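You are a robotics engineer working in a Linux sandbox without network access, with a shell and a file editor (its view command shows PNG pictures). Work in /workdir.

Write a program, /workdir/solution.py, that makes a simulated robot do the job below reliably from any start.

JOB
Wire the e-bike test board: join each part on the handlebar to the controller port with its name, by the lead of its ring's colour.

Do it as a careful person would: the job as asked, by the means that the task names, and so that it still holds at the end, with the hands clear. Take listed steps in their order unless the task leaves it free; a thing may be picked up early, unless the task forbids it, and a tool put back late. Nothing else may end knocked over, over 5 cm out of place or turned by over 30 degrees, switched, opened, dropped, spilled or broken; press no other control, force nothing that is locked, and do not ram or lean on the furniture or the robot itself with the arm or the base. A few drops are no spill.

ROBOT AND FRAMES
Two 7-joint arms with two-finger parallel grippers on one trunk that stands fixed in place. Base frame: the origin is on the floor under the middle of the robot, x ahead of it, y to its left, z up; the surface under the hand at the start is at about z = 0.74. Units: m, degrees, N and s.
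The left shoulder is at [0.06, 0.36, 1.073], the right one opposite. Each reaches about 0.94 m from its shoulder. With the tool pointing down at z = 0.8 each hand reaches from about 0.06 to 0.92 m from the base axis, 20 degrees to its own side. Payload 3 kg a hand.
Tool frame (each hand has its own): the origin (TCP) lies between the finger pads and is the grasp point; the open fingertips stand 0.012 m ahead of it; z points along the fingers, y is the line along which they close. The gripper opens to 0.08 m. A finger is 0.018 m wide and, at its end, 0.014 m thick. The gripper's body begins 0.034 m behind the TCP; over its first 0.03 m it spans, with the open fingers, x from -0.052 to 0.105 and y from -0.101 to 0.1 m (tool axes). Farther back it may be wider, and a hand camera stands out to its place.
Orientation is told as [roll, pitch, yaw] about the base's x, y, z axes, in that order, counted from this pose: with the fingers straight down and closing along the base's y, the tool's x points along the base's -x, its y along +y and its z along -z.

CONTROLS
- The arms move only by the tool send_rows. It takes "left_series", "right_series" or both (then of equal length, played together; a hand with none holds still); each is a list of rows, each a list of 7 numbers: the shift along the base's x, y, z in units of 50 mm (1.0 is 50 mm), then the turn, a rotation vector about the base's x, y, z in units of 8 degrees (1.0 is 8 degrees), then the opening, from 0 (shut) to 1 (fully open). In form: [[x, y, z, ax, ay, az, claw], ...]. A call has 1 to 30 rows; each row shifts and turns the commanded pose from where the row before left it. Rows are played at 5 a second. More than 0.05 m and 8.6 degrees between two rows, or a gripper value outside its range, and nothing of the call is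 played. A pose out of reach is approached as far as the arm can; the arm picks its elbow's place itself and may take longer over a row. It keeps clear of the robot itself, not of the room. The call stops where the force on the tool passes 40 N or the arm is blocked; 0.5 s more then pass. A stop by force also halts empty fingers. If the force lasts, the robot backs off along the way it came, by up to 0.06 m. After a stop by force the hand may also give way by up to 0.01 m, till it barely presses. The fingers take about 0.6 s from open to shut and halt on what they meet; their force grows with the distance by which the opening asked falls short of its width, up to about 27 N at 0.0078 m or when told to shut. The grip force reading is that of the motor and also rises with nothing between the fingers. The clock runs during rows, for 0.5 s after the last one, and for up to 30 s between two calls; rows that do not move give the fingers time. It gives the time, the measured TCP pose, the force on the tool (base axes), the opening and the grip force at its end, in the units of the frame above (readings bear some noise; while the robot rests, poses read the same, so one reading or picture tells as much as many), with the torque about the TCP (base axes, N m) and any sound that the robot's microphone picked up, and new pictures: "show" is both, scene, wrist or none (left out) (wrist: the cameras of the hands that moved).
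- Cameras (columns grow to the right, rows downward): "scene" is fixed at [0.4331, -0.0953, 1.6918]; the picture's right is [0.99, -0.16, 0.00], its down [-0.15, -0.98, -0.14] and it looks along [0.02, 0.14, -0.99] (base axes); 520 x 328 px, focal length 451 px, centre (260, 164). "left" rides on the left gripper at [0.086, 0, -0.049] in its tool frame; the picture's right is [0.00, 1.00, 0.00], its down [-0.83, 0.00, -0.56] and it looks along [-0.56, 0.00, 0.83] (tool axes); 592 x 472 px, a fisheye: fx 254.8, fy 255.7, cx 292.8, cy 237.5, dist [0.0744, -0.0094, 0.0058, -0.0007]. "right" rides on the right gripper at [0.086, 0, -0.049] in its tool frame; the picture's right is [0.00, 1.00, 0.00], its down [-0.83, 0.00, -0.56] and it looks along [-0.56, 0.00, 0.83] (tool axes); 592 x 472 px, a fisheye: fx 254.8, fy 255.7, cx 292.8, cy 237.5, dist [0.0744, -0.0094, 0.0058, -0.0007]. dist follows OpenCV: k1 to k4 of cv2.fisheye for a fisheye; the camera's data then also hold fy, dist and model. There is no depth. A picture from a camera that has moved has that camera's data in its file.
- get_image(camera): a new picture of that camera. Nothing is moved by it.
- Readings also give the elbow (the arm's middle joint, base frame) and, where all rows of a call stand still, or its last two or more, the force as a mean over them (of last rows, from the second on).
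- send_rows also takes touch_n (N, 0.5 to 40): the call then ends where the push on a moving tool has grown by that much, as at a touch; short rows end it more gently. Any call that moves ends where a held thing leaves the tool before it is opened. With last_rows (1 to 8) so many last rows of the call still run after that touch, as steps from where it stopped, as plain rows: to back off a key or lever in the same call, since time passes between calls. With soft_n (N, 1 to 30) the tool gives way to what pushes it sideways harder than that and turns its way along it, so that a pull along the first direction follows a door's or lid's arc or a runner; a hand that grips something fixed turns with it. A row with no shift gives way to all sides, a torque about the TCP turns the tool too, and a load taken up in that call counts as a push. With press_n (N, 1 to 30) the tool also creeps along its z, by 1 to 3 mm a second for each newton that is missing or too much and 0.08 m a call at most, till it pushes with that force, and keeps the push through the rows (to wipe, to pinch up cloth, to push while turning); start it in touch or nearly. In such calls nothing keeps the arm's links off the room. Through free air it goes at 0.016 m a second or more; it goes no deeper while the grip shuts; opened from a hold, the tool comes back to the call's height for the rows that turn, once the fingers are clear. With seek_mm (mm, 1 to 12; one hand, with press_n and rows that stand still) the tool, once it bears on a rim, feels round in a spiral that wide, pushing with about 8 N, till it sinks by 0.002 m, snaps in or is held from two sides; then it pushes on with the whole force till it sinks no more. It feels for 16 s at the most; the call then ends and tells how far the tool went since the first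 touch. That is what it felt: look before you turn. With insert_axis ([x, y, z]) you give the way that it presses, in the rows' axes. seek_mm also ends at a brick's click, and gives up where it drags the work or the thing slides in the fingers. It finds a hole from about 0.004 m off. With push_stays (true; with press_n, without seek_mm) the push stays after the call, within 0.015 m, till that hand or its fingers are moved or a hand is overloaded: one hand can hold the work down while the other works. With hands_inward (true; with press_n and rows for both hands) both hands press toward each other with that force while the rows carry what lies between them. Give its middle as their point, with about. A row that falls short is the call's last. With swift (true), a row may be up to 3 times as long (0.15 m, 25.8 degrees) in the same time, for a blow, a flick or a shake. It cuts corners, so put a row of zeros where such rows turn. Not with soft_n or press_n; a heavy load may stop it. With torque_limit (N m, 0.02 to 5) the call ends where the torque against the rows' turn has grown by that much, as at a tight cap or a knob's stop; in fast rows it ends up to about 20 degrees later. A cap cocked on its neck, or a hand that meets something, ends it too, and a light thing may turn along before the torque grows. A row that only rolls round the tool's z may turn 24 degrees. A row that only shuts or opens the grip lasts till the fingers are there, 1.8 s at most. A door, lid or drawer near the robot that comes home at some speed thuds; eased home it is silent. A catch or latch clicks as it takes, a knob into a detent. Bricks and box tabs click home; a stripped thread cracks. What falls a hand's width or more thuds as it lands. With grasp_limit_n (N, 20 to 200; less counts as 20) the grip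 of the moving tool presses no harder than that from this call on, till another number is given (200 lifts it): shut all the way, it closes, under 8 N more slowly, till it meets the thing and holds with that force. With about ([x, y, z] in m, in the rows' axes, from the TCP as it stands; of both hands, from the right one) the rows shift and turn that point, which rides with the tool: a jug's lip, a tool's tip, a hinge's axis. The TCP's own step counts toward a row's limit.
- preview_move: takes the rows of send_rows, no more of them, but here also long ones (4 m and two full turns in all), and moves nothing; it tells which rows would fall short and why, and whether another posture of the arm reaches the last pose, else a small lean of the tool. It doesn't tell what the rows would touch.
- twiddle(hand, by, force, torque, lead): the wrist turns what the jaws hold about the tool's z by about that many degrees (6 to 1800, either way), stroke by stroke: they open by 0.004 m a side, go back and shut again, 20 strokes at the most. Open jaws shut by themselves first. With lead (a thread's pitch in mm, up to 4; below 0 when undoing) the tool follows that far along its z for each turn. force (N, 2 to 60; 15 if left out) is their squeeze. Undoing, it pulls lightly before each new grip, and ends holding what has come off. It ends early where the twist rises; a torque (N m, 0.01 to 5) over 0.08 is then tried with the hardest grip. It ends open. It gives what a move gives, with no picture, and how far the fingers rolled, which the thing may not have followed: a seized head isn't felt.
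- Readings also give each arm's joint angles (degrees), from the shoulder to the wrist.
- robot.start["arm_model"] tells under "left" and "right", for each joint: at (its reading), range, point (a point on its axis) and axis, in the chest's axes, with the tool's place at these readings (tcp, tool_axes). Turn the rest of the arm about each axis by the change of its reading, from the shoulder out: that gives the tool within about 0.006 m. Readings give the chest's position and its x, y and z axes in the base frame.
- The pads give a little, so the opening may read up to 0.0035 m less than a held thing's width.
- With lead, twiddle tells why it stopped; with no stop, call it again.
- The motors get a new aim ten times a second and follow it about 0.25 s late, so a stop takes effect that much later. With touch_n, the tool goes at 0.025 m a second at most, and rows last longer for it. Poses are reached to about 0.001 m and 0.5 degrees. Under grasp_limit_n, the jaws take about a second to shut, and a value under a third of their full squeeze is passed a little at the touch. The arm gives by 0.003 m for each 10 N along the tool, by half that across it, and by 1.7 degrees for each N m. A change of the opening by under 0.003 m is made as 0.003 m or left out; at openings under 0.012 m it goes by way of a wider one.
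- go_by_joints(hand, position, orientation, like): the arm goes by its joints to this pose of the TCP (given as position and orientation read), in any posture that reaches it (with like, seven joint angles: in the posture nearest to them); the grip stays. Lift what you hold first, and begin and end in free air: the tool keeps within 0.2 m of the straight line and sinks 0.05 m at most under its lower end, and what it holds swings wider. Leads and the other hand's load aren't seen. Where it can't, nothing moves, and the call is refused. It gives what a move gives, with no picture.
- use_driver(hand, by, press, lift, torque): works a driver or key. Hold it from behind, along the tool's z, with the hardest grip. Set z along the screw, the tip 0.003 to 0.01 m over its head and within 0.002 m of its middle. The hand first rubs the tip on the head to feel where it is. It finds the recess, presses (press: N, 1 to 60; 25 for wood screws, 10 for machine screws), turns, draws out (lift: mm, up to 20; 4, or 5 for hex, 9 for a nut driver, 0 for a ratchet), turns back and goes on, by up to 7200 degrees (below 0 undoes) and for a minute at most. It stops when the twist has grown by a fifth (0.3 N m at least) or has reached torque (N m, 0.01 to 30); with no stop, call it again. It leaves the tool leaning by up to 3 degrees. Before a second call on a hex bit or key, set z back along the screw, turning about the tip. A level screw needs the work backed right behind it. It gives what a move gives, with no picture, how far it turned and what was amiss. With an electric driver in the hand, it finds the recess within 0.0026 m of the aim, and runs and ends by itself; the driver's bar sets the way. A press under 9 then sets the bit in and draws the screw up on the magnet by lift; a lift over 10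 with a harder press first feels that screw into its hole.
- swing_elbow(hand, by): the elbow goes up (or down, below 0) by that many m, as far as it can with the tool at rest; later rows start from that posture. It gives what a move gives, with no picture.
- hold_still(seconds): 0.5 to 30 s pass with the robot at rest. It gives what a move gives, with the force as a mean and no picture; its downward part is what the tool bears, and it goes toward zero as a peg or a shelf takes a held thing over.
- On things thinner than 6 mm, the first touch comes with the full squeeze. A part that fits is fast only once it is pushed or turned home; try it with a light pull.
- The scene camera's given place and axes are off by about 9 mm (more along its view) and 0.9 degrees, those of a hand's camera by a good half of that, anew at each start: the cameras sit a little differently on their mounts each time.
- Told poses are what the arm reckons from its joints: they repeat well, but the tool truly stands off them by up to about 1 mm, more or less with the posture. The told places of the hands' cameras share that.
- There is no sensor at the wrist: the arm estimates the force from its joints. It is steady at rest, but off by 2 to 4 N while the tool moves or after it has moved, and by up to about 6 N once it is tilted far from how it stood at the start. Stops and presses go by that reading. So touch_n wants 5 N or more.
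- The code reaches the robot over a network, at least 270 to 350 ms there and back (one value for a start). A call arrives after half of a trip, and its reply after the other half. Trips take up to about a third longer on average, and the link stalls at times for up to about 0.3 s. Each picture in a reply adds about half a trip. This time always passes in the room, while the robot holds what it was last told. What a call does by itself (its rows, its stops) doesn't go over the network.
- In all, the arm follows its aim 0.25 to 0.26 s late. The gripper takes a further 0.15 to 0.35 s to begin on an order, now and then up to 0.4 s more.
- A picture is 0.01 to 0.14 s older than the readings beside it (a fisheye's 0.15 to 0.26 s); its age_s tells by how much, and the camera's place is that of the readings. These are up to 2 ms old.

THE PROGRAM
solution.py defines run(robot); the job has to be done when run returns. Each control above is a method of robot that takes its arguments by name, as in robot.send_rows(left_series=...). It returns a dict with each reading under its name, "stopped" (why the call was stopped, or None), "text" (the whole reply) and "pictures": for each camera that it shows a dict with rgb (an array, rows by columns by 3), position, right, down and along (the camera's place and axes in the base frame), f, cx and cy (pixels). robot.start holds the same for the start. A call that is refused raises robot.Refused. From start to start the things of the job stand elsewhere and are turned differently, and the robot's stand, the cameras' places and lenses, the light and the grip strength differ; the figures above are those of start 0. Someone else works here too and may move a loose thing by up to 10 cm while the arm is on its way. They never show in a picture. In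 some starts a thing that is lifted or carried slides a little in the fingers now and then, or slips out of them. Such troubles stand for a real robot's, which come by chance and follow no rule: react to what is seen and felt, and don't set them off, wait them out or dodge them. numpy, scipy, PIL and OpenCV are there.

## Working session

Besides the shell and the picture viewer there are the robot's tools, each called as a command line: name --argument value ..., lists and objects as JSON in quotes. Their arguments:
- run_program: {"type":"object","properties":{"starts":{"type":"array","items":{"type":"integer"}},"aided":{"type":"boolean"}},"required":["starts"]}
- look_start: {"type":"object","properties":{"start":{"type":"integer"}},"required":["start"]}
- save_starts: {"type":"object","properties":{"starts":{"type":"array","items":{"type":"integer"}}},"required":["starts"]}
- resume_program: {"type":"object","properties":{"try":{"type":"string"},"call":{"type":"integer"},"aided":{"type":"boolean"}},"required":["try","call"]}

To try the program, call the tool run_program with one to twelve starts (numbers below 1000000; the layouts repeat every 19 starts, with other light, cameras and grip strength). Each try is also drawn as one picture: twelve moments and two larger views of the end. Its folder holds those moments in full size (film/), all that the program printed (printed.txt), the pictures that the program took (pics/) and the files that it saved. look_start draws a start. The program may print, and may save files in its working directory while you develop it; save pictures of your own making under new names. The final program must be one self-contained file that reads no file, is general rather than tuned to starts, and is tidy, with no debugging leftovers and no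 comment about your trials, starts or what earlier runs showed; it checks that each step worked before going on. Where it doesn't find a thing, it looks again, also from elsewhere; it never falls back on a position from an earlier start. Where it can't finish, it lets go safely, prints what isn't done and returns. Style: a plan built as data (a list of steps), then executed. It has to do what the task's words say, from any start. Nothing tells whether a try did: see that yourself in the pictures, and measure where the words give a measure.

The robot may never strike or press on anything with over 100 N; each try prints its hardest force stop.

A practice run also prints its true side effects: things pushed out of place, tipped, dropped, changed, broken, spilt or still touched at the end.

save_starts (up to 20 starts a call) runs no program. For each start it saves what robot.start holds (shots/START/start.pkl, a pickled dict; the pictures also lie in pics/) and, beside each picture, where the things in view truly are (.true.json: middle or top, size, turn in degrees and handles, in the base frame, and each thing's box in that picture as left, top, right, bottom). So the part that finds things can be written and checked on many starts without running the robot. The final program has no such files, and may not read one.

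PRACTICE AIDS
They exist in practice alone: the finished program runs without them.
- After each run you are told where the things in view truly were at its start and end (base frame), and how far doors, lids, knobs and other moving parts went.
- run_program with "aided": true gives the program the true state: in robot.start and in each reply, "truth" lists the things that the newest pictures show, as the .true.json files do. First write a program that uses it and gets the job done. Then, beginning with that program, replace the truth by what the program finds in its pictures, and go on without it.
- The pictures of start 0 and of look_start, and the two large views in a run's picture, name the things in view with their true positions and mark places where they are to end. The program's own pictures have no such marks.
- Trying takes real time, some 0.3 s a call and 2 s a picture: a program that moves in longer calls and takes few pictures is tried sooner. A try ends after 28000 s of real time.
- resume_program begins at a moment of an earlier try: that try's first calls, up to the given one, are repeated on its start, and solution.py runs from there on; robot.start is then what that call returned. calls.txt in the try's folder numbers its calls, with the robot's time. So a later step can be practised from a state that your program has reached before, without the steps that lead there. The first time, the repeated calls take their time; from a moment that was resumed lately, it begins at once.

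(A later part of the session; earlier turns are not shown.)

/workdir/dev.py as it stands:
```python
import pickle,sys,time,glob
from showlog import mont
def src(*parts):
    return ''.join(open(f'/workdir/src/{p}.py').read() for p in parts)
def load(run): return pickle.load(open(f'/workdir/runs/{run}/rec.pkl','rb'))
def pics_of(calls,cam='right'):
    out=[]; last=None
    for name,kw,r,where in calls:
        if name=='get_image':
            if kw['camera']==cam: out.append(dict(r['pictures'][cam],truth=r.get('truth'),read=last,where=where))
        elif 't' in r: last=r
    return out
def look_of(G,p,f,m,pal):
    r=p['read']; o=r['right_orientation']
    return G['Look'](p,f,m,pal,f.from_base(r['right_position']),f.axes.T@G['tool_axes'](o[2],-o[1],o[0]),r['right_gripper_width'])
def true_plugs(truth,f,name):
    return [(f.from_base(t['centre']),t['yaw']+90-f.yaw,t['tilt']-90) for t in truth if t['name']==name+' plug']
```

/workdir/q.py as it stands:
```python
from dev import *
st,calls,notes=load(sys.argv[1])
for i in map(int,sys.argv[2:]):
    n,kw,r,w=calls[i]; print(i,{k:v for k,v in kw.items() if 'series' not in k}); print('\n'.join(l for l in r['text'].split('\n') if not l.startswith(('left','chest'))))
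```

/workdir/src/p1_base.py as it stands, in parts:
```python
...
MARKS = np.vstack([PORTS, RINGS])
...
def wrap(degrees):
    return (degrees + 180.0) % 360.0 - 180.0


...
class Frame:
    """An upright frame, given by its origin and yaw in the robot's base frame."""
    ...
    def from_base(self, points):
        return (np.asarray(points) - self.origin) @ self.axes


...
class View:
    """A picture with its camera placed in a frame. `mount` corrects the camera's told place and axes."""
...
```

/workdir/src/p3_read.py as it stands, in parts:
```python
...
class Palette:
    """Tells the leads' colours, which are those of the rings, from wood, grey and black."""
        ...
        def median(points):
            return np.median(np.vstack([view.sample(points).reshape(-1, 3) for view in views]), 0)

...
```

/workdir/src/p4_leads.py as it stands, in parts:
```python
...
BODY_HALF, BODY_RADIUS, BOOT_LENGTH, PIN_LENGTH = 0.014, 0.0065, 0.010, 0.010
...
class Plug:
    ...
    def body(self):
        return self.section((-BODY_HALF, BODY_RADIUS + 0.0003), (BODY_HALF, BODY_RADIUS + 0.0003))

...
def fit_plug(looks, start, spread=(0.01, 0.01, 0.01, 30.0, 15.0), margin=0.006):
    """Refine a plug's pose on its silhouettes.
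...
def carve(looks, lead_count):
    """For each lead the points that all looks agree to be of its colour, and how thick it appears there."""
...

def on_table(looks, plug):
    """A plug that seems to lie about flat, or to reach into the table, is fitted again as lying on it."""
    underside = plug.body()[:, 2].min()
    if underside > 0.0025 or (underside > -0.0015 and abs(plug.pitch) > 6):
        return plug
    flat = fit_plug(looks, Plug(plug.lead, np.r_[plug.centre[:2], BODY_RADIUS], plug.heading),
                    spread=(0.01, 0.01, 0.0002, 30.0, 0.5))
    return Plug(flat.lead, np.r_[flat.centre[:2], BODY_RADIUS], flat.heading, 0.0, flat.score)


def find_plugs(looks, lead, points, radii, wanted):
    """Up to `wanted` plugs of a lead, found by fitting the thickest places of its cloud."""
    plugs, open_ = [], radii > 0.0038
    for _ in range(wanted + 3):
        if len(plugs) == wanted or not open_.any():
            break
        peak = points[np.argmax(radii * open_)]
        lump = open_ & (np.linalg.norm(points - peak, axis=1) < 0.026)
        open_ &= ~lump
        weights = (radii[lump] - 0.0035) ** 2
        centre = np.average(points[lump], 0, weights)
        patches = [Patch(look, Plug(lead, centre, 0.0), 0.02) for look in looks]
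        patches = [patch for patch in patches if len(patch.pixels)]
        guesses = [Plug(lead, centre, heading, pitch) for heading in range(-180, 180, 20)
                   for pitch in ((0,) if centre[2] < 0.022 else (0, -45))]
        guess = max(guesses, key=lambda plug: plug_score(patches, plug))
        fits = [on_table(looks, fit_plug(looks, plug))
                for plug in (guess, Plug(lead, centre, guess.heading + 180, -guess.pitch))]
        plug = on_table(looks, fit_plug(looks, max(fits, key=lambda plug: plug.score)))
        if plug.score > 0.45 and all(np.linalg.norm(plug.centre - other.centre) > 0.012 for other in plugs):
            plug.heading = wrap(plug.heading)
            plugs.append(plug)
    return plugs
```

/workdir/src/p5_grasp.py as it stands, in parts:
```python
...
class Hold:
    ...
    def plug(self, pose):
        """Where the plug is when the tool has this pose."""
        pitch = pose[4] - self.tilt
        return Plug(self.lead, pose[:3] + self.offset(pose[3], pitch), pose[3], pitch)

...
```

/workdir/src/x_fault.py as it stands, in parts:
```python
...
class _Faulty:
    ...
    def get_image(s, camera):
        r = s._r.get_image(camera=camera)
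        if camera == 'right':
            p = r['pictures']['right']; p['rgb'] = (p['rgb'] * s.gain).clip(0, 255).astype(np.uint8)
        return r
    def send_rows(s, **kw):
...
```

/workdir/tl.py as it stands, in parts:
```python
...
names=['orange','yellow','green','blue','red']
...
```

```bash
cd /workdir && cat > st11.py <<'E'
from tl import *
import os
for run in sorted(os.listdir('runs')):
    if not any(run.startswith(p) for p in sys.argv[1:]): continue
    try: st,calls,notes=load(run)
    except Exception: continue
    fr=[n for n in notes if n[1]=='scene']; f=Frame(*fr[-1][3])
    o=[];early=0;fs=[];gf=[]
    for n in notes:
        if n[1]=='seek':
            i=n[0]; s,near,end,want,text=n[2:7]
            kw=calls[i-1][1]; early+=kw.get('press_n')==10
            gf.append(calls[i-1][2]['right_gripper_force'])
            o.append(f"{(end-want)[1]*1e3:.0f}/{(end-want)[2]*1e3:.0f}"+('' if 'snap' in text else 'NO')+('s' if any('seek_mm' in c[1] for c in calls[i-2:i]) else ''))
    print(run[-3:],'g%.0f'%np.median(gf),'early',early,' '.join(o))
E
python st11.py 039 046 047 055 056 057
```

```text
102 g37 early 0 1/0 0/-1 0/-1 -0/0 1/0 -0/0 1/1s -0/0 -0/1 -1/-0
106 g30 early 0 2/-1 -2/1 1/-1 1/-0 1/0 0/-0 -0/-0 1/-1s -0/-0 1/-0 -1/-0
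109 g42 early 0 -1/-0 -0/0 1/0 0/-0 -1/-1 0/-0 -1/0 -0/-0 0/-0 0/-0
110 g26 early 0 -0/-0 0/-1 0/-0 -1/0 -0/0 0/-0 0/-0 -3/-3NO 3/-1 -1/0 0/-0
111 g32 early 0 -0/-0 1/-0 -0/0 -0/0 -1/-1 -0/-1 -0/0 0/-0 -0/0 0/-1 -0/-0
113 g44 early 0 -0/0 0/-0 0/-0 -0/-0 -0/0 1/-0 -0/0 0/0 -0/-0 0/-1 -0/-1
t98 g26 early 0 -3/-3NO -1/-4NO -2/-3NO 4/-1 2/1s -2/-1s -1/-0s -2/2s -2/0 -1/1s -2/-0 -1/0 -1/-0 -0/0 -1/-0
t99 g37 early 0 1/-1 -0/0 0/-0 -0/-0 -0/-0 0/0 -1/1s -0/0 1/-0 0/-0
200 g34 early 0 -1/-2 2/1s -0/0 0/0 1/-0 0/-0 0/0 -0/1 0/-0 -0/1
201 g40 early 0 0/-0 0/0 -0/0 1/0 0/-0 0/-0 -1/-0 -0/0 -1/-0 -0/0 -0/0
202 g27 early 0 -1/-1 -2/-2NO 3/-0 -0/-0 0/1 0/-0 0/1 -0/-0 -3/1NO -2/0 1/-1 -0/-0
203 g37 early 0 2/-0 -1/-0 0/-0 -1/0 0/0 0/-0 -0/0 0/-0 0/0 1/0 0/-0
204 g28 early 0 0/-0 -0/-1 1/0 0/0 0/0 -0/-1s 0/-0 -1/-0 1/0 -0/1
205 g24 early 0 -1/-1 -0/0 0/0 -1/-0 0/0 -1/-0 -0/0 0/-0 2/-1 -0/0
206 g33 early 0 -1/-1 -0/0 -0/1 -0/0 0/1 1/-0 0/-0 -1/-0 0/0 0/1
207 g29 early 0 1/-1 -1/-0 1/0 0/-0 -0/-0 -0/0 0/-1 -1/0 -0/0 -1/-0
208 g25 early 0 0/-0 0/-0 1/-0 1/-0 -1/-0 -0/0 0/-0 -0/0 0/0 -0/1
209 g42 early 0 -1/-0 0/0 0/0 -0/0 -0/-0 0/-0 0/-0 -0/0 0/-0 1/-0
210 g27 early 0 1/-0 -1/-0 -0/-0 -0/0 -0/-0 -0/-0 0/1 -0/-1 -1/0 0/0 -0/0
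211 g29 early 0 -1/0 0/-0 0/-1 1/-1 -0/-2 -0/-0 0/-0 0/-0 0/-0 -0/-1
212 g45 early 0 -2/1s -1/-1 1/-1 -1/1 1/-1 0/-0 -1/-1 -0/0 0/-0 0/-0
213 g31 early 0 -0/-0 -1/0 1/-0 -0/-0 -0/-0 1/1 1/-0 -0/0 -0/1 -0/0
214 g33 early 0 1/-0 -1/0 0/-1 1/-1 -0/-0 -0/1 0/0 1/-0 0/-0 0/-0 -0/0
215 g28 early 0 -1/0 -1/-0 0/-0 0/0 -0/-0 -1/0 -0/-0 -0/0 0/-0 -0/0
216 g29 early 0 -0/0 -1/-0 -0/-0 0/-1 -0/0 -0/-0 1/-0 -0/-0 1/-0 0/-0
217 g28 early 0 1/-1 -1/0 0/-1 0/0 0/-0 -1/-0 0/-0 -0/0 0/0 -1/-0
218 g28 early 0 1/-0 -1/1 0/-0 -1/-0 -0/0 -0/0 -1/0
219 g30 early 0 -1/-0 1/0 0/-0 -0/0 -0/0 -1/-1 0/0 -0/-1 0/-0 -1/0
221 g30 early 0 -1/1s -1/-0 -1/0 1/-0 0/-1 0/1 1/-1 0/0 1/-0 1/-1
233 g24 early 0 1/-0 -1/-0 1/0 -1/-0 0/1 0/0 0/-0 1/-0 -0/0 -0/-0 -1/-0
234 g34 early 0 -1/1 -0/-1 1/-0 -2/0 -0/-0 -0/0 0/0 0/-0 1/-0 -0/0
236 g39 early 0 0/0 -0/-0 1/0 -0/-0 -0/0 1/-0 -0/1 0/-1 0/-0 1/-0 0/-0
218 g28 early 0 1/-1 0/1 -0/0 -0/-0 0/1 0/-0 0/0 -0/1 0/-0 -1/1
300 g29 early 0 -0/0 -0/-0 -0/-0 -0/0 1/0 -0/0 0/0 1/-0 0/0 0/0
303 g36 early 0 -0/0 1/0 1/-0 0/-0 1/0 0/-0 0/-0 -1/0
307 g26 early 0 1/-0s -1/0 -0/-0 -1/0 0/-0 0/-0 -1/-0 -0/0
303 g36 early 0 1/-0 -1/0 0/-0 0/1 0/0 -0/-0 -0/0 -1/1 0/-0 -1/-0
307 g26 early 0 0/-0 -0/0 -0/-0 -1/-1 0/-0 -0/0 0/0 0/-0 -1/0 -1/0
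320 g42 early 0 -1/-0 -1/-0 0/1 1/-1 0/-0 -0/0 -0/0 -0/-0 1/0 0/0
321 g41 early 0 -2/1 3/-1 1/-1 1/-1 1/-0 1/-0 0/0 0/-0 -0/0 -1/0 -1/-0
322 g31 early 0 -1/-0 -1/-0 1/-0 -0/1 0/0 -1/0 0/-1 -0/-0 -0/-0 -0/1
323 g28 early 0 -1/-1 -3/-3NO -2/-2NO -2/-1NO -5/-3NO -4/-2NO -2/-3NO -0/-0 -1/-1 5/-0 -2/0 -1/0 -1/0 -2/-1NO -1/-2NO 4/-1 -0/1 -0/0
324 g25 early 0 0/-1 -1/-0 0/0 0/1 -0/1 -1/0 0/-0 -1/-0 1/0 0/0
325 g38 early 0 -1/-0 -0/-0 0/0 0/0 0/-0 0/-0 0/-0 -0/0 -1/0
327 g40 early 0 0/-0 0/1 -0/-1 -1/-0 0/0 1/0 -1/0 -1/0 -0/1 -0/-0 -1/0 1/-0 -1/-0
328 g43 early 0 -1/-0 -0/0 1/-0 0/1 1/0 0/0 1/0 1/-0 0/0 -1/1
329 g36 early 0 0/-1 -1/0 -0/0 1/-0 -0/-0 0/0 -0/0 1/0 1/-0 -1/0
330 g26 early 0 -2/-0 -0/0 1/-0 -1/-0 -0/0 0/1 -0/-0 1/-1 -0/0 1/-0 2/-2 -1/0
```

```bash
cd /workdir && cat > st12.py <<'E'
from tl import *
import os
R=[]
for run in sorted(os.listdir('runs')):
    if not any(run.startswith(p) for p in sys.argv[1:]): continue
    try: st,calls,notes=load(run)
    except Exception: continue
    fr=[n for n in notes if n[1]=='scene']; f=Frame(*fr[-1][3])
    hold=None
    for n in notes:
        if n[1]=='hold':
            hi=n[0]; lead=n[2]['lead']; ts=true_plugs(calls[hi-1][2]['truth'],f,names[lead]); t=min(ts,key=lambda t:np.linalg.norm(t[0]-n[3][:3])); h=n[4] or n[2]
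            dp=t[2]-(n[3][4]-h['tilt'])
        if n[1]=='seek':
            i=n[0]; s,near,end,want,text=n[2:7]
            if any('seek_mm' in c[1] for c in calls[i-2:i]): continue
            P=[np.r_[f.from_base(c[2]['right_position'])*1e3,-c[2]['right_orientation'][1],np.array(c[2]['right_ft_force'])@f.axes] for c in calls[i-3:i]]
            w=np.r_[want[:3]*1e3,want[4],0,0,0]
            R.append(np.r_[s>=5,'snap' in text,calls[i-1][2]['right_gripper_force'],t[2],dp,P[0]-w,P[1]-w,P[2]-w])
            if 'snap' not in text: print(run,i,s,R[-1][2:].round(1))
R=np.array(R)
for ring in (0,1):
  for weak in (0,1):
    A=R[(R[:,0]==ring)&(R[:,1]==1)&((R[:,2]<30)==weak)]
    print('ring',ring,'weak',weak,len(A),'pitch',A[:,3].mean().round(1),A[:,3].std().round(1))
    for k in range(3): print('   ',A[:,5+7*k:12+7*k].mean(0).round(1),A[:,5+7*k:12+7*k].std(0).round(1))
E
python st12.py 039 046 047 055 056 057
```

```text
039_start110 233 6 [ 25.7  -1.    0.    0.3 -15.3  -0.3   0.    0.3   1.1   1.8  -0.2  -5.5  -1.2  -0.3  -0.6  -7.2   2.1  -0.2  -2.6  -2.9  -0.9   0.3 -21.6   3.8]
039_start98 35 4 [ 26.5   2.    0.5   0.9 -15.9  -1.3   0.    0.4   0.2   0.3   0.2  -5.4  -1.9  -0.2  -0.6  -8.3   1.4   0.4  -3.1  -3.1  -1.   -2.9 -22.9   1.4]
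039_start98 76 1 [ 26.5   6.    0.    0.2 -15.   -1.6   0.2  -0.1   1.2  -1.2   0.2  -4.4  -0.9   0.   -0.1  -8.1   1.    0.4  -1.3  -3.7  -0.9  -1.5 -21.7   0.7]
039_start98 119 1 [ 25.7   3.    0.   -1.1 -14.9  -1.6   0.1   0.1  -0.4  -1.4  -0.1  -4.8  -1.5  -0.1   1.2  -9.5   1.2   0.2  -2.1  -2.9  -0.9   0.3 -23.1   2.3]
046_start202 95 6 [ 26.6   0.   -1.5  -0.2 -14.4  -0.7   0.1   1.6   0.6   0.5  -0.   -3.8  -0.5  -0.1   1.8  -8.5   3.8  -0.1  -2.1  -2.3  -0.7   2.5 -23.2   4.4]
046_start202 329 8 [ 26.7   4.   -0.5  -0.1 -17.    0.6   0.    1.3   1.8   0.2   0.   -5.4   0.7  -0.1  -1.1 -11.2   3.4  -0.1  -3.1   0.6   0.1   0.8   0.6  -0.1]
057_start323 151 2 [ 28.1   4.    4.1   0.7 -15.   -1.5  -0.1  -1.9  -0.2   1.1   0.5  -5.9  -1.4  -0.3  -1.2  -9.3   3.5   0.7  -3.2  -3.2  -1.   -1.7 -22.4   3.1]
057_start323 158 2 [ 28.2   7.    7.3  -0.3 -15.5  -0.1  -0.3  -1.   -0.4   1.   -0.3  -4.4  -1.1  -0.6  -1.6  -9.4   0.6   0.1  -2.4  -1.8  -1.2  -0.1 -27.3   2.7]
057_start323 165 2 [ 27.4   6.    6.    0.1 -15.    0.3   0.   -0.4   0.6   0.7   0.1  -4.1  -1.1  -0.3   0.9  -9.3  -0.1   0.5  -1.8  -1.4  -1.   -0.6 -28.7   2.9]
057_start323 223 0 [ 28.5   3.    3.3   0.3 -14.6  -1.5  -0.3  -0.4  -0.8   0.    0.3  -6.8  -0.7  -0.5  -1.   -8.5   2.5   0.4  -4.5  -2.7  -1.2  -0.8 -23.1   5.6]
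057_start323 230 0 [ 27.7   6.    6.1  -0.3 -15.3  -0.3  -0.1   0.   -0.7  -0.6   0.2  -5.4  -0.9  -0.5   0.  -10.7   2.2   0.2  -3.6  -2.3  -1.1   0.1 -25.4   3.3]
057_start323 237 0 [ 27.6   7.    6.7  -0.2 -14.9  -0.3   0.2  -0.3   0.8   1.1   0.1  -5.2  -1.   -0.1  -0.5  -9.5   0.9   0.1  -2.4  -2.6  -0.8  -1.  -28.    4.9]
057_start323 479 3 [ 28.8  10.    1.5   0.9 -14.5   0.1   0.   -1.   -0.7   0.3  -0.1  -5.8   0.2  -0.2  -1.7  -8.9   1.8  -0.1  -1.7  -1.   -0.8  -3.  -21.4   3.6]
057_start323 486 3 [ 28.    4.    4.   -0.6 -15.5  -0.7   0.    0.9  -1.3   0.2  -0.3  -5.3  -0.3  -0.2  -0.1  -8.5   2.   -0.2  -1.   -2.2  -1.   -1.3 -25.    3. ]
ring 0 weak 0 131 pitch 1.0 2.0
    [  0.3 -15.3  -0.2   0.1   0.1  -0.4  -0.1] [0.7 0.7 0.7 0.2 1.1 0.9 1.1]
    [-0.  -5.6 -0.2 -0.1 -1.  -8.8  1.9] [0.4 0.7 0.4 0.2 1.6 1.  1.6]
    [ -0.    0.1  -0.1  -0.5  -1.7 -24.    5.9] [0.4 0.6 0.4 0.2 2.  1.3 1.8]
ring 0 weak 1 112 pitch 1.3 2.2
    [  0.4 -15.2  -0.4   0.1   0.1  -0.7  -0.1] [0.8 0.8 0.7 0.2 1.2 1.  1.2]
    [-0.  -5.8 -0.1 -0.1 -0.8 -8.8  1.7] [0.5 1.  0.4 0.2 1.7 1.  1.9]
    [ -0.    0.2  -0.2  -0.5  -1.7 -23.5   5.5] [0.5 1.  0.4 0.2 2.  1.4 2.1]
ring 1 weak 0 128 pitch 0.3 1.3
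    [  0.1 -15.1   0.2   0.1   0.1  -0.1  -0.1] [0.8 0.7 0.8 0.2 1.1 0.9 1.2]
    [-0.1 -5.8  0.1 -0.2 -0.5 -8.9  1.3] [0.3 0.8 0.5 0.2 1.9 0.9 1.5]
    [ -0.   -0.1   0.   -0.5  -1.3 -23.4   4. ] [0.2 0.6 0.4 0.2 2.8 1.3 1.8]
ring 1 weak 1 105 pitch 0.6 1.0
    [ -0.  -15.2   0.    0.1   0.1  -0.3  -0.2] [0.9 0.7 0.7 0.2 1.1 0.9 1.4]
    [-0.1 -6.1  0.2 -0.1 -0.6 -8.6  1.3] [0.3 0.8 0.5 0.2 1.6 1.  1.8]
    [ -0.   -0.3   0.   -0.5  -1.1 -23.    4. ] [0.3 0.7 0.4 0.3 2.5 1.5 2.2]
```

```bash
cd /workdir && cat > solution.py <<'E'
import numpy as np
RISE = 0.002
def run(robot):
    N = np.array([0.7071, 0.7071, 0]); p0 = np.array(robot.start['right_position'])
    def truth():
        r = robot.get_image(camera='right')
        t = min([t for t in r['truth'] if 'plug' in t['name']], key=lambda t: np.linalg.norm(t['centre'] - p0))
        print('plug', round(t['centre'] @ N * 1e3, 1), round(t['centre'][2] * 1e3 - 740, 1), round(t['tilt'] - 90, 1))
    truth()
    r = robot.send_rows(right_series=[[0, 0, RISE / 0.05, 0, 0, 0, 0]] + [[0] * 7] * 5, press_n=24, insert_axis=N.tolist())
    d = (r['right_position'] - p0) * 1e3
    print(round(d @ N, 1), round(d[2], 1), r['right_ft_force'], [l for l in r['text'].split('\n') if 'heard' in l])
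    truth()
E
for r in 039_start110:233 039_start98:35 046_start202:95; do python q.py ${r%:*} $((${r#*:}-2)) | head -2; grep -E "^$((${r#*:}-1)) " runs/${r%:*}/calls.txt; done
```

```text
231 {'press_n': 10, 'insert_axis': [0.7081923307273282, 0.7060195625469556, 0.0]}
t: 530.5
232 530.5 s send_rows
33 {'press_n': 10, 'insert_axis': [0.706333364487724, 0.7078793528642096, 0.0]}
t: 87.8
34 87.8 s send_rows
93 {'press_n': 10, 'insert_axis': [0.7065489242437364, 0.7076641983667243, 0.0]}
t: 228.9
94 228.9 s send_rows
```

resume_program --try "057_start323" --call 150 --aided true

```text
start 323: the program ran to its end; ended at 380 s after 3 calls; force stops 0; side effects: eb blue lead b is still touched; picture: runs/059_start323/film.png
truly, at the start (base frame, m): orange lead middle [0.502, -0.077, 0.743]; orange plug middle [0.378, 0.05, 0.746], turned 44.0 degrees; orange plug middle [0.626, -0.204, 0.746], turned -136.0 degrees; yellow lead middle [0.543, 0.039, 0.743]; yellow plug middle [0.42, 0.168, 0.746], turned 43.0 degrees; yellow plug middle [0.665, -0.09, 0.746], turned -137.0 degrees; green lead middle [0.43, -0.043, 0.743]; green plug middle [0.314, 0.092, 0.746], turned 40.0 degrees; green plug middle [0.545, -0.178, 0.746], turned -140.0 degrees; blue lead middle [0.475, -0.013, 0.743]; blue plug middle [0.349, 0.113, 0.746], turned 45.0 degrees; blue plug middle [0.601, -0.138, 0.746], turned -135.0 degrees; red lead middle [0.545, -0.037, 0.743]; red plug middle [0.416, 0.086, 0.746], turned 47.0 degrees; red plug middle [0.674, -0.159, 0.746], turned -133.0 degrees
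truly, at the end (base frame, m): orange lead middle [0.67, -0.223, 0.745]; orange plug middle [0.782, -0.355, 0.747], turned 50.0 degrees; orange plug middle [0.6, -0.062, 0.747], turned -163.0 degrees; yellow lead middle [0.543, 0.04, 0.743]; yellow plug middle [0.421, 0.169, 0.747], turned 43.0 degrees; yellow plug middle [0.665, -0.089, 0.747], turned -137.0 degrees; green lead middle [0.576, -0.086, 0.765]; green plug middle [0.577, -0.005, 0.755], turned 57.0 degrees; green plug middle [0.619, -0.01, 0.779], turned -44.0 degrees; blue lead middle [0.548, -0.094, 0.757]; blue plug middle [0.66, -0.214, 0.749], turned -138.0 degrees; blue plug middle [0.56, 0.044, 0.778], turned -44.0 degrees; red lead middle [0.545, -0.037, 0.743]; red plug middle [0.416, 0.086, 0.747], turned 47.0 degrees; red plug middle [0.674, -0.159, 0.747], turned -133.0 degrees
plug 425.0 38.0 4
2.3 0.1 [-17.6, -15.1, 1.4] []
plug 427.1 38.0 5
```

resume_program --try "039_start98" --call 34 --aided true

```text
start 98: the program ran to its end; ended at 91 s after 3 calls; force stops 0; side effects: eb green lead b is still touched; picture: runs/060_start98/film.png
truly, at the start (base frame, m): orange lead middle [0.577, -0.081, 0.743]; orange plug middle [0.448, 0.042, 0.746], turned 46.0 degrees; orange plug middle [0.705, -0.204, 0.746], turned -134.0 degrees; yellow lead middle [0.633, 0.019, 0.743]; yellow plug middle [0.511, 0.149, 0.746], turned 43.0 degrees; yellow plug middle [0.755, -0.11, 0.746], turned -137.0 degrees; green lead middle [0.509, -0.049, 0.743]; green plug middle [0.381, 0.074, 0.746], turned 46.0 degrees; green plug middle [0.637, -0.172, 0.746], turned -134.0 degrees; blue lead middle [0.53, -0.009, 0.743]; blue plug middle [0.406, 0.119, 0.746],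 turned 44.0 degrees; blue plug middle [0.654, -0.137, 0.746], turned -136.0 degrees; red lead middle [0.68, -0.077, 0.743]; red plug middle [0.586, 0.074, 0.747], turned 34.0 degrees; red plug middle [0.776, -0.228, 0.746], turned -146.0 degrees
truly, at the end (base frame, m): orange lead middle [0.577, -0.081, 0.743]; orange plug middle [0.449, 0.042, 0.747], turned 46.0 degrees; orange plug middle [0.707, -0.203, 0.747], turned -133.0 degrees; yellow lead middle [0.633, 0.019, 0.743]; yellow plug middle [0.511, 0.149, 0.746], turned 43.0 degrees; yellow plug middle [0.755, -0.11, 0.746], turned -137.0 degrees; green lead middle [0.68, -0.154, 0.752]; green plug middle [0.794, -0.274, 0.747], turned -120.0 degrees; green plug middle [0.69, -0.01, 0.779], turned -45.0 degrees; blue lead middle [0.53, -0.009, 0.743]; blue plug middle [0.408, 0.12, 0.746], turned 44.0 degrees; blue plug middle [0.655, -0.136, 0.746], turned -136.0 degrees; red lead middle [0.68, -0.077, 0.743]; red plug middle [0.586, 0.074, 0.747], turned 34.0 degrees; red plug middle [0.776, -0.228, 0.746], turned -146.0 degrees
plug 475.2 39.0 4
6.2 1.3 [-18.4, -14.1, 2.8] ['heard: snap']
plug 480.8 39.0 2
```

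resume_program --try "046_start202" --call 94 --aided true

```text
start 202: the program ran to its end; ended at 232 s after 3 calls; force stops 0; side effects: eb yellow lead b is still touched; picture: runs/061_start202/film.png
truly, at the start (base frame, m): orange lead middle [0.507, -0.099, 0.743]; orange plug middle [0.377, 0.022, 0.746], turned 47.0 degrees; orange plug middle [0.636, -0.221, 0.746], turned -133.0 degrees; yellow lead middle [0.525, 0.059, 0.746]; yellow plug middle [0.39, 0.173, 0.746], turned 46.0 degrees; yellow plug middle [0.676, -0.033, 0.758], turned -112.0 degrees; green lead middle [0.441, -0.067, 0.743]; green plug middle [0.316, 0.06, 0.746], turned 45.0 degrees; green plug middle [0.566, -0.193, 0.746], turned -135.0 degrees; blue lead middle [0.591, -0.024, 0.746]; blue plug middle [0.486, 0.119, 0.746], turned -149.0 degrees; blue plug middle [0.721, -0.144, 0.746], turned 52.0 degrees; red lead middle [0.557, -0.076, 0.743]; red plug middle [0.443, 0.061, 0.746], turned 40.0 degrees; red plug middle [0.672, -0.212, 0.746], turned -140.0 degrees
truly, at the end (base frame, m): orange lead middle [0.506, -0.1, 0.743]; orange plug middle [0.377, 0.022, 0.747], turned 47.0 degrees; orange plug middle [0.637, -0.221, 0.747], turned -130.0 degrees; yellow lead middle [0.471, 0.051, 0.79]; yellow plug middle [0.506, 0.103, 0.78], turned -45.0 degrees; yellow plug middle [0.532, 0.15, 0.834], turned -45.0 degrees; green lead middle [0.441, -0.067, 0.743]; green plug middle [0.316, 0.06, 0.746], turned 45.0 degrees; green plug middle [0.566, -0.193, 0.746], turned -135.0 degrees; blue lead middle [0.503, 0.02, 0.743]; blue plug middle [0.423, 0.172, 0.747], turned 17.0 degrees; blue plug middle [0.641, -0.082, 0.747], turned -108.0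 degrees; red lead middle [0.557, -0.074, 0.743]; red plug middle [0.441, 0.06, 0.747], turned 40.0 degrees; red plug middle [0.67, -0.21, 0.747], turned -143.0 degrees
plug 477.3 94.0 2
5.5 0.4 [-15.7, -18.5, 4.7] ['heard: snap']
plug 482.2 94.0 1
```

```bash
cd /workdir && sed -i 's/^RISE = .*/RISE = 0.004/' solution.py
```

```text
(no output)
```

resume_program --try "057_start323" --call 150 --aided true

```text
start 323: the program ran to its end; ended at 380 s after 3 calls; force stops 0; side effects: eb blue lead b is still touched; picture: runs/062_start323/film.png
truly, at the start (base frame, m): orange lead middle [0.502, -0.077, 0.743]; orange plug middle [0.378, 0.05, 0.746], turned 44.0 degrees; orange plug middle [0.626, -0.204, 0.746], turned -136.0 degrees; yellow lead middle [0.543, 0.039, 0.743]; yellow plug middle [0.42, 0.168, 0.746], turned 43.0 degrees; yellow plug middle [0.665, -0.09, 0.746], turned -137.0 degrees; green lead middle [0.43, -0.043, 0.743]; green plug middle [0.314, 0.092, 0.746], turned 40.0 degrees; green plug middle [0.545, -0.178, 0.746], turned -140.0 degrees; blue lead middle [0.475, -0.013, 0.743]; blue plug middle [0.349, 0.113, 0.746], turned 45.0 degrees; blue plug middle [0.601, -0.138, 0.746], turned -135.0 degrees; red lead middle [0.545, -0.037, 0.743]; red plug middle [0.416, 0.086, 0.746], turned 47.0 degrees; red plug middle [0.674, -0.159, 0.746], turned -133.0 degrees
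truly, at the end (base frame, m): orange lead middle [0.67, -0.223, 0.745]; orange plug middle [0.782, -0.355, 0.747], turned 50.0 degrees; orange plug middle [0.6, -0.062, 0.747], turned -163.0 degrees; yellow lead middle [0.543, 0.04, 0.743]; yellow plug middle [0.421, 0.169, 0.747], turned 43.0 degrees; yellow plug middle [0.665, -0.089, 0.747], turned -137.0 degrees; green lead middle [0.576, -0.086, 0.765]; green plug middle [0.577, -0.005, 0.755], turned 57.0 degrees; green plug middle [0.619, -0.01, 0.779], turned -44.0 degrees; blue lead middle [0.549, -0.093, 0.758]; blue plug middle [0.66, -0.214, 0.749], turned -138.0 degrees; blue plug middle [0.563, 0.046, 0.779], turned -45.0 degrees; red lead middle [0.545, -0.037, 0.743]; red plug middle [0.416, 0.086, 0.747], turned 47.0 degrees; red plug middle [0.674, -0.159, 0.747], turned -133.0 degrees
plug 425.0 38.0 4
5.7 1.3 [-16.7, -14.4, 0.2] ['heard: snap']
plug 430.6 39.0 2
```

resume_program --try "057_start323" --call 157 --aided true

```text
start 323: the program ran to its end; ended at 393 s after 3 calls; force stops 0; side effects: eb blue lead b is still touched; picture: runs/063_start323/film.png
truly, at the start (base frame, m): orange lead middle [0.502, -0.077, 0.743]; orange plug middle [0.378, 0.05, 0.746], turned 44.0 degrees; orange plug middle [0.626, -0.204, 0.746], turned -136.0 degrees; yellow lead middle [0.543, 0.039, 0.743]; yellow plug middle [0.42, 0.168, 0.746], turned 43.0 degrees; yellow plug middle [0.665, -0.09, 0.746], turned -137.0 degrees; green lead middle [0.43, -0.043, 0.743]; green plug middle [0.314, 0.092, 0.746], turned 40.0 degrees; green plug middle [0.545, -0.178, 0.746], turned -140.0 degrees; blue lead middle [0.475, -0.013, 0.743]; blue plug middle [0.349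, 0.113, 0.746], turned 45.0 degrees; blue plug middle [0.601, -0.138, 0.746], turned -135.0 degrees; red lead middle [0.545, -0.037, 0.743]; red plug middle [0.416, 0.086, 0.746], turned 47.0 degrees; red plug middle [0.674, -0.159, 0.746], turned -133.0 degrees
truly, at the end (base frame, m): orange lead middle [0.67, -0.223, 0.745]; orange plug middle [0.782, -0.355, 0.747], turned 50.0 degrees; orange plug middle [0.6, -0.062, 0.747], turned -163.0 degrees; yellow lead middle [0.543, 0.04, 0.743]; yellow plug middle [0.421, 0.169, 0.747], turned 43.0 degrees; yellow plug middle [0.665, -0.089, 0.747], turned -137.0 degrees; green lead middle [0.576, -0.086, 0.765]; green plug middle [0.577, -0.005, 0.755], turned 57.0 degrees; green plug middle [0.619, -0.01, 0.779], turned -44.0 degrees; blue lead middle [0.549, -0.093, 0.759]; blue plug middle [0.66, -0.214, 0.749], turned -138.0 degrees; blue plug middle [0.563, 0.047, 0.78], turned -45.0 degrees; red lead middle [0.545, -0.037, 0.743]; red plug middle [0.416, 0.086, 0.747], turned 47.0 degrees; red plug middle [0.674, -0.159, 0.747], turned -133.0 degrees
plug 425.7 39.0 4
5.7 1.9 [-18.8, -16.8, -0.9] ['heard: snap']
plug 431.3 40.0 1
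```

resume_program --try "039_start98" --call 75 --aided true

```text
start 98: the program ran to its end; ended at 204 s after 3 calls; force stops 0; side effects: eb orange lead b is still touched; picture: runs/064_start98/film.png
truly, at the start (base frame, m): orange lead middle [0.577, -0.081, 0.743]; orange plug middle [0.448, 0.042, 0.746], turned 46.0 degrees; orange plug middle [0.705, -0.204, 0.746], turned -134.0 degrees; yellow lead middle [0.633, 0.019, 0.743]; yellow plug middle [0.511, 0.149, 0.746], turned 43.0 degrees; yellow plug middle [0.755, -0.11, 0.746], turned -137.0 degrees; green lead middle [0.509, -0.049, 0.743]; green plug middle [0.381, 0.074, 0.746], turned 46.0 degrees; green plug middle [0.637, -0.172, 0.746], turned -134.0 degrees; blue lead middle [0.53, -0.009, 0.743]; blue plug middle [0.406, 0.119, 0.746], turned 44.0 degrees; blue plug middle [0.654, -0.137, 0.746], turned -136.0 degrees; red lead middle [0.68, -0.077, 0.743]; red plug middle [0.586, 0.074, 0.747], turned 34.0 degrees; red plug middle [0.776, -0.228, 0.746], turned -146.0 degrees
truly, at the end (base frame, m): orange lead middle [0.6, -0.064, 0.757]; orange plug middle [0.718, -0.183, 0.747], turned -132.0 degrees; orange plug middle [0.599, 0.068, 0.78], turned -45.0 degrees; yellow lead middle [0.633, 0.019, 0.743]; yellow plug middle [0.511, 0.149, 0.747], turned 43.0 degrees; yellow plug middle [0.755, -0.11, 0.747], turned -137.0 degrees; green lead middle [0.625, -0.071, 0.743]; green plug middle [0.765, -0.181, 0.747], turned -124.0 degrees; green plug middle [0.503, 0.055, 0.747], turned 40.0 degrees; blue lead middle [0.53, -0.009, 0.743]; blue plug middle [0.406, 0.119, 0.747], turned 44.0 degrees; blue plug middle [0.654, -0.137, 0.747], turned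 -136.0 degrees; red lead middle [0.681, -0.077, 0.743]; red plug middle [0.586, 0.074, 0.747], turned 34.0 degrees; red plug middle [0.774, -0.228, 0.746], turned -148.0 degrees
plug 471.6 39.0 -5
0.7 1.4 [-17.3, -17.1, 1.0] []
plug 471.6 40.0 -7
```

```bash
cd /workdir; python tl.py 039_start98 1 68 80 | cut -c1-190; python tl.py 039_start98 1 112 122 | cut -c1-190
```

```text
    #68 t188 send/lay_tail (-88,-65,149,140,20,0) F(0,1,0) w11.8  
    #69 t191 send/carry (-50,-65,129,135,20,0) F(0,2,-0) w11.8  
#70 t191 bring (1,) orange
    #70 t194 send/carry (-40,-50,90,90,20,-0) F(-1,2,-1) w11.8  
    #71 t196 send/carry (-40,-50,69,90,20,-0) F(-1,2,-1) w11.8  
#72 t196 plug_in (1,) orange
    #72 right (213,-111,7,6,-1) (-39,-38,58,89,6)
  #73 hold (12.1,11.6,p0) seen (12.1,p6) true (0.6,12.0,10.5) p6
    #73 t198 send/carry (-40,-40,50,90,14,0) F(-0,1,-1) w11.8  
    #74 t201 push/push_home/plug_in (-40,-29,51,90,14,0) F(-0,-8,1) w11.8  
  t4.4    #75 t203 push/push_home/plug_in (-40,-26,48,90,13,0) F(-2,-22,1) w11.8  
  #76 seek 1 end-want (0.4,-1.3,-3.7) NO 2s
    #76 t205 send/withdraw (-40,-35,51,90,14,-0) F(-0,0,-0) w11.8  
    #77 t206 send/withdraw (-40,-35,51,90,14,-0) F(-0,0,-0) w11.8  
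    #78 t208 send/carry (-40,-49,70,90,14,-0) F(0,1,-0) w11.8  
    #79 right (213,-111,7,6,-1) (-40,-40,59,90,3)
  #80 hold (10.9,12.1,p0) seen (12.1,p4) true (0.2,9.3,10.5) p3
    #80 t212 send/carry (-39,-81,160,90,20,0) F(-0,2,-2) w11.8  
    #112 t318 send/carry (-51,-65,129,135,20,0) F(1,2,0) w11.8  
#113 t318 bring (1,) orange
    #113 t321 send/carry (-41,-45,90,90,20,0) F(-0,1,-0) w11.8  
    #114 t323 send/carry (-41,-45,68,90,20,0) F(-1,1,1) w11.8  
#115 t323 plug_in (1,) orange
    #115 right (219,-111,7,6,0) (-41,-38,57,89,3)
  #116 hold (7.1,11.7,p-0) seen (11.8,p3) true (0.4,7.2,11.2) p3
    #116 t326 send/carry (-41,-35,50,90,17,0) F(0,-0,-1) w11.8  
    #117 t328 push/push_home/plug_in (-40,-25,50,90,17,0) F(1,-10,1) w11.8  
  t4.8    #118 t330 push/push_home/plug_in (-40,-23,49,90,16,0) F(0,-23,2) w11.8  
  #119 seek 1 end-want (0.2,-2.1,-2.9) NO 2s
    #119 t332 send/withdraw (-41,-32,50,90,17,0) F(-1,0,0) w11.8  
    #120 t334 send/withdraw (-41,-32,50,90,17,0) F(-1,0,0) w11.8  
    #121 t336 send/carry (-40,-44,70,90,17,0) F(-0,-0,-2) w11.8  
    #122 right (219,-111,7,7,0) (-40,-39,59,88,4)
```

```bash
cd /workdir && cat t_surv.py; cat mkset.py; cat t_gain.py
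```

```text
from dev import *
import numpy as np, os
from multiprocessing import Pool
G={}; exec(src('p1_base','p2_board','p3_read','p4_leads','p5_grasp'),G); globals().update({k:G[k] for k in ('Frame','View','Palette','wrap','carve','find_plugs','MARKS','N')})
names=['orange','yellow','green','blue','red']
def I(v): return '('+','.join(f'{x:.0f}' for x in v)+')'
def one(run):
    st,calls,notes=load(run); out=[]; pal=None
    for n in notes:
        if n[1]!='scene': continue
        i=n[0]; f=Frame(*n[3]); m=n[4]; ps=pics_of(calls[:i])
        if pal is None: pal=Palette([View(p,f,m) for p in ps if 'read_names' in p['where']])
        ps=ps[-3:]; looks=[look_of(G,p,f,m,pal) for p in ps]
        for lead,(pts,rad) in enumerate(carve(looks,5)):
            ts=[t for p in ps for t in true_plugs(p['truth'],f,names[lead])]
            ts=[t for k,t in enumerate(ts) if all(np.linalg.norm(t[0]-o[0])>0.004 for o in ts[:k])]
            seat=[t for t in ts if np.linalg.norm(MARKS-0.014*N-t[0],axis=1).min()<0.004]
            for t in seat: rad=rad*(np.linalg.norm(pts-t[0],axis=1)>0.022)
            found=find_plugs(looks,lead,pts,rad,2-len(seat))
            out.append((run,i,lead,[(p.centre,p.heading,p.pitch,p.score) for p in found],[t for t in ts if not any(t is s for s in seat)],len(n[2]['plugs'][lead])))
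    return out
if __name__=='__main__':
    runs=sorted(os.path.basename(p) for a in sys.argv[1:] for p in glob.glob(f'runs/{a}*'))
    rows=sum(Pool(min(8,os.cpu_count())).map(one,runs),[]); pickle.dump(rows,open('surv.pkl','wb')); seen=set(); errs=[]; miss=0
    for run,i,lead,found,ts,before in rows:
        if len(found)<before: print('fewer',run,i,names[lead])
        miss+=len([t for t in ts if t[0][2]>-0.01])-len(found)
        for c,h,p,s in found:
            t=min(ts,key=lambda t:np.linalg.norm(t[0]-c)); d=np.linalg.norm(t[0]-c)*1e3; e=abs(wrap(h-t[1])); errs.append((d,min(e,180-e),s))
            key=(run,lead,tuple((t[0]*200).round()))
            if (d>3.5 or 8<e<172 or abs(abs(p)-abs(t[2]))>8 or (e>172 and not (names[lead]=='blue' and run[-3:] in('201','202')))) and key not in seen:
                seen.add(key); print(run[4:],i,names[lead],I(np.r_[c*1e3,h,p]),'%.2f'%s,I(np.r_[t[0]*1e3,wrap(t[1]),t[2]]),'d%.0f h%.0f'%(d,e))
    errs=np.array(errs); print(len(errs),'missed',miss,errs.mean(0),np.percentile(errs,99,0),np.histogram(errs[:,2],np.arange(0.5,1.01,0.05))[0])
# extracts a compact set (reading pictures + first/mid surveys + hover + hold pictures) for each start
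from dev import *
import numpy as np, os
os.makedirs('cset',exist_ok=True)
latest={}
for p in sorted(glob.glob('runs/0[3-9][0-9]_start*')):
    b=os.path.basename(p)
    if b[:3] in ('039','046','047') or int(b[:3])>47: latest[b]=b
for run in latest:
    if os.path.exists(f'cset/{run}.pkl'): continue
    try: st,calls,notes=load(run)
    except Exception as e: print(run,e); continue
    allp=pics_of(calls)
    sc=[n for n in notes if n[1]=='scene']
    if not sc: continue
    d=dict(read=[p for p in allp if 'read_names' in p['where']],surveys=[],hovers=[],holds=[])
    for k in sorted({0,len(sc)//3,2*len(sc)//3,len(sc)-1}):
        n=sc[k]; d['surveys'].append((n[0],n[3],n[4],pics_of(calls[:n[0]])[-3:]))
    for n in notes:
        if n[1]=='hover': d['hovers'].append((n,pics_of(calls[:n[0]])[-1]))
        if n[1]=='hold': d['holds'].append((n,pics_of(calls[:n[0]])[-1]))
    pickle.dump(d,open(f'cset/{run}.pkl','wb'))
# usage: t_gain.py P3FILE run:T ...   end-to-end plug finding, seat scores, hover fits and holds with the pictures rescaled
from dev import *
import numpy as np, os, cv2
from multiprocessing import Pool
cv2.setNumThreads(1)
G={}; exec(src('p1_base','p2_board')+open(sys.argv[1]).read()+src('p4_leads','p5_grasp'),G); globals().update({k:v for k,v in G.items() if k[:2]!='__'})
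names=['orange','yellow','green','blue','red']
def gain(p,g): return dict(p,rgb=(p['rgb'].astype(np.float32)*g).clip(0,255).round().astype(np.uint8))
def one(arg):
    run,T=arg.split(':'); T=float(T)
    d=pickle.load(open(glob.glob(f'cset/*start{run}.pkl')[-1],'rb')); i,fr,m,_=d['surveys'][0]; f=Frame(*fr)
    g=T/Palette([View(p,f,m) for p in d['read']]).wood.max() if T else 1
    pal=Palette([View(gain(p,g),f,m) for p in d['read']]); good=np.zeros(5,int); tot=np.zeros(5,int); bad=[]; seats=[]; errs=[]
    for i,_,_,ps in d['surveys']:
        looks=[look_of(G,gain(p,g),f,m,pal) for p in ps]
        for lead,(pts,rad) in enumerate(carve(looks,5)):
            ts=[t for p in ps for t in true_plugs(p['truth'],f,names[lead])]
            ts=[t for k,t in enumerate(ts) if all(np.linalg.norm(t[0]-o[0])>0.004 for o in ts[:k])]
            seat=[t for t in ts if np.linalg.norm(MARKS-0.014*N-t[0],axis=1).min()<0.004]
            for t in seat:
                rad=rad*(np.linalg.norm(pts-t[0],axis=1)>0.022); S=MARKS[np.linalg.norm(MARKS-0.014*N-t[0],axis=1).argmin()]-0.014*N
                seats.append(fit_plug(looks,Plug(lead,S,FACING),spread=(0.006,0.001,0.001,2.0,2.0)).score)
            loose=[t for t in ts if not any(t is s for s in seat) and t[0][2]>-0.01]; tot[lead]+=len(loose)
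            for p in find_plugs(looks,lead,pts,rad,2-len(seat)):
                t=min(ts,key=lambda t:np.linalg.norm(t[0]-p.centre)); e=np.linalg.norm(t[0]-p.centre)*1e3; h=abs(wrap(p.heading-t[1]))
                if e<4 and (h<10 or (h>170 and lead==3)): good[lead]+=1; errs.append(e)
                else: bad.append(f'{names[lead]}:d{e:.0f}h{h:.0f}s{p.score:.2f}')
    hv=[]
    for n,p in d['hovers']:
        pl=Plug(**n[2]['plug']); q=fit_plug([look_of(G,gain(p,g),f,m,pal)],pl,spread=(0.005,0.005,0.0003,10.0,1.0))
        ts=true_plugs(p['truth'],f,names[pl.lead])
        if ts: hv.append((q.score,min(np.linalg.norm(t[0]-q.centre) for t in ts)*1e3))
    hd=[]
    for n,p in d['holds']:
        h=Hold(**n[2]).seen(View(gain(p,g),f,m),pal,n[3]); hd.append(np.nan if h is None else 0 if n[4] is None else abs(h.below-n[4]['below'])*1e3+abs(h.tilt-n[4]['tilt'])/5)
    hv=np.array(hv); hd=np.array(hd)
    return f"{arg} missed {tot-good} of {tot.sum()} err {np.mean(errs):.2f} seat min {min(seats):.2f} hover min {hv[:,0].min():.2f} maxerr {hv[:,1].max():.1f} hold none {np.isnan(hd).sum()} diff {np.nanmax(hd):.1f} {' '.join(bad)}"
if __name__=='__main__':
    for r in Pool(2).imap(one,sys.argv[2:]): print(r,flush=True)
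```

```bash
cd /workdir && python - <<'E'
import re
s=open('src/p4_leads.py').read()
old=s[s.index('def on_table'):s.index('def find_plugs')]
new='''def on_table(looks, plug):
    """A plug that seems to lie about flat, or to reach into the table, is fitted again as resting on it."""
    underside = plug.body()[:, 2].min()
    if underside > 0.0025 or (underside > -0.0015 and abs(plug.pitch) > 6):
        return plug
    spread = (0.01, 0.01, 0.0002, 30.0, 0.5)
    flat = fit_plug(looks, Plug(plug.lead, np.r_[plug.centre[:2], BODY_RADIUS], plug.heading), spread)
    flat.centre[2], flat.pitch = BODY_RADIUS, 0.0
    if abs(plug.pitch) <= 6:
        return flat
    propped = fit_plug(looks, Plug(plug.lead, plug.centre - underside * Z, plug.heading, plug.pitch), spread)
    return propped if propped.score > flat.score + 0.02 else flat


'''
open('p4_new.py','w').write(s.replace(old,new))
E
cat > t_ab.py <<'E'
from dev import *
import numpy as np, os, cv2
from multiprocessing import Pool
cv2.setNumThreads(1)
def mk(p4):
    G={}; exec(src('p1_base','p2_board','p3_read')+open(p4).read()+src('p5_grasp'),G); return G
A,B=mk('src/p4_leads.py'),mk(sys.argv[1]); globals().update({k:v for k,v in A.items() if k[:2]!='__'})
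names=['orange','yellow','green','blue','red']
def I(v): return '('+','.join(f'{x:.0f}' for x in v)+')'
def one(fn):
    d=pickle.load(open(fn,'rb')); i,fr,m,_=d['surveys'][0]; f=Frame(*fr); out=[]; n=0
    pal=Palette([View(p,f,m) for p in d['read']])
    for i,_,_,ps in d['surveys']:
        looks=[look_of(A,p,f,m,pal) for p in ps]
        for lead,(pts,rad) in enumerate(carve(looks,5)):
            ts=[t for p in ps for t in true_plugs(p['truth'],f,names[lead])]
            ts=[t for k,t in enumerate(ts) if all(np.linalg.norm(t[0]-o[0])>0.004 for o in ts[:k])]
            seat=[t for t in ts if np.linalg.norm(MARKS-0.014*N-t[0],axis=1).min()<0.004]
            for t in seat: rad=rad*(np.linalg.norm(pts-t[0],axis=1)>0.022)
            a,b=(G['find_plugs'](looks,lead,pts,rad,2-len(seat)) for G in (A,B)); n+=len(a)
            def desc(ps):
                o=[]
                for p in ps:
                    t=min(ts,key=lambda t:np.linalg.norm(t[0]-p.centre)); o.append(I(np.r_[(p.centre-t[0])*1e3,wrap(p.heading-t[1]),p.pitch,t[2]])+'%.2f'%p.score)
                return o
            if len(a)!=len(b) or any(np.linalg.norm(p.centre-q.centre)>0.0005 or abs(p.pitch-q.pitch)>2 for p,q in zip(a,b)):
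                out.append(f'{fn[5:-4]} {i} {names[lead]} old {desc(a)} new {desc(b)}')
    return n,out
if __name__=='__main__':
    tot=0
    for n,o in Pool(2).imap(one,sorted(glob.glob('cset/*.pkl'))):
        tot+=n
        for l in o: print(l,flush=True)
    print(tot)
E
time python t_ab.py p4_new.py
```

```text
047_start218 313 red old ['(1,-1,-0,-2,7,0)0.81', '(2,-1,-1,-0,0,0)0.67'] new ['(1,-1,-0,-2,7,0)0.81', '(3,-3,6,167,25,0)0.68']
057_start327 183 green old ['(1,0,-0,8,19,4)0.77', '(-2,0,-0,1,0,0)0.67'] new ['(1,0,-0,8,19,4)0.77', '(-5,-1,8,-171,23,0)0.68']
057_start327 367 red old ['(-0,1,-0,180,0,0)0.73', '(1,1,-0,179,0,0)0.62'] new ['(-0,1,-0,180,0,0)0.73', '(1,1,2,180,8,0)0.64']
972
real	9m39.548s
user	18m48.463s
sys	0m6.022s
```

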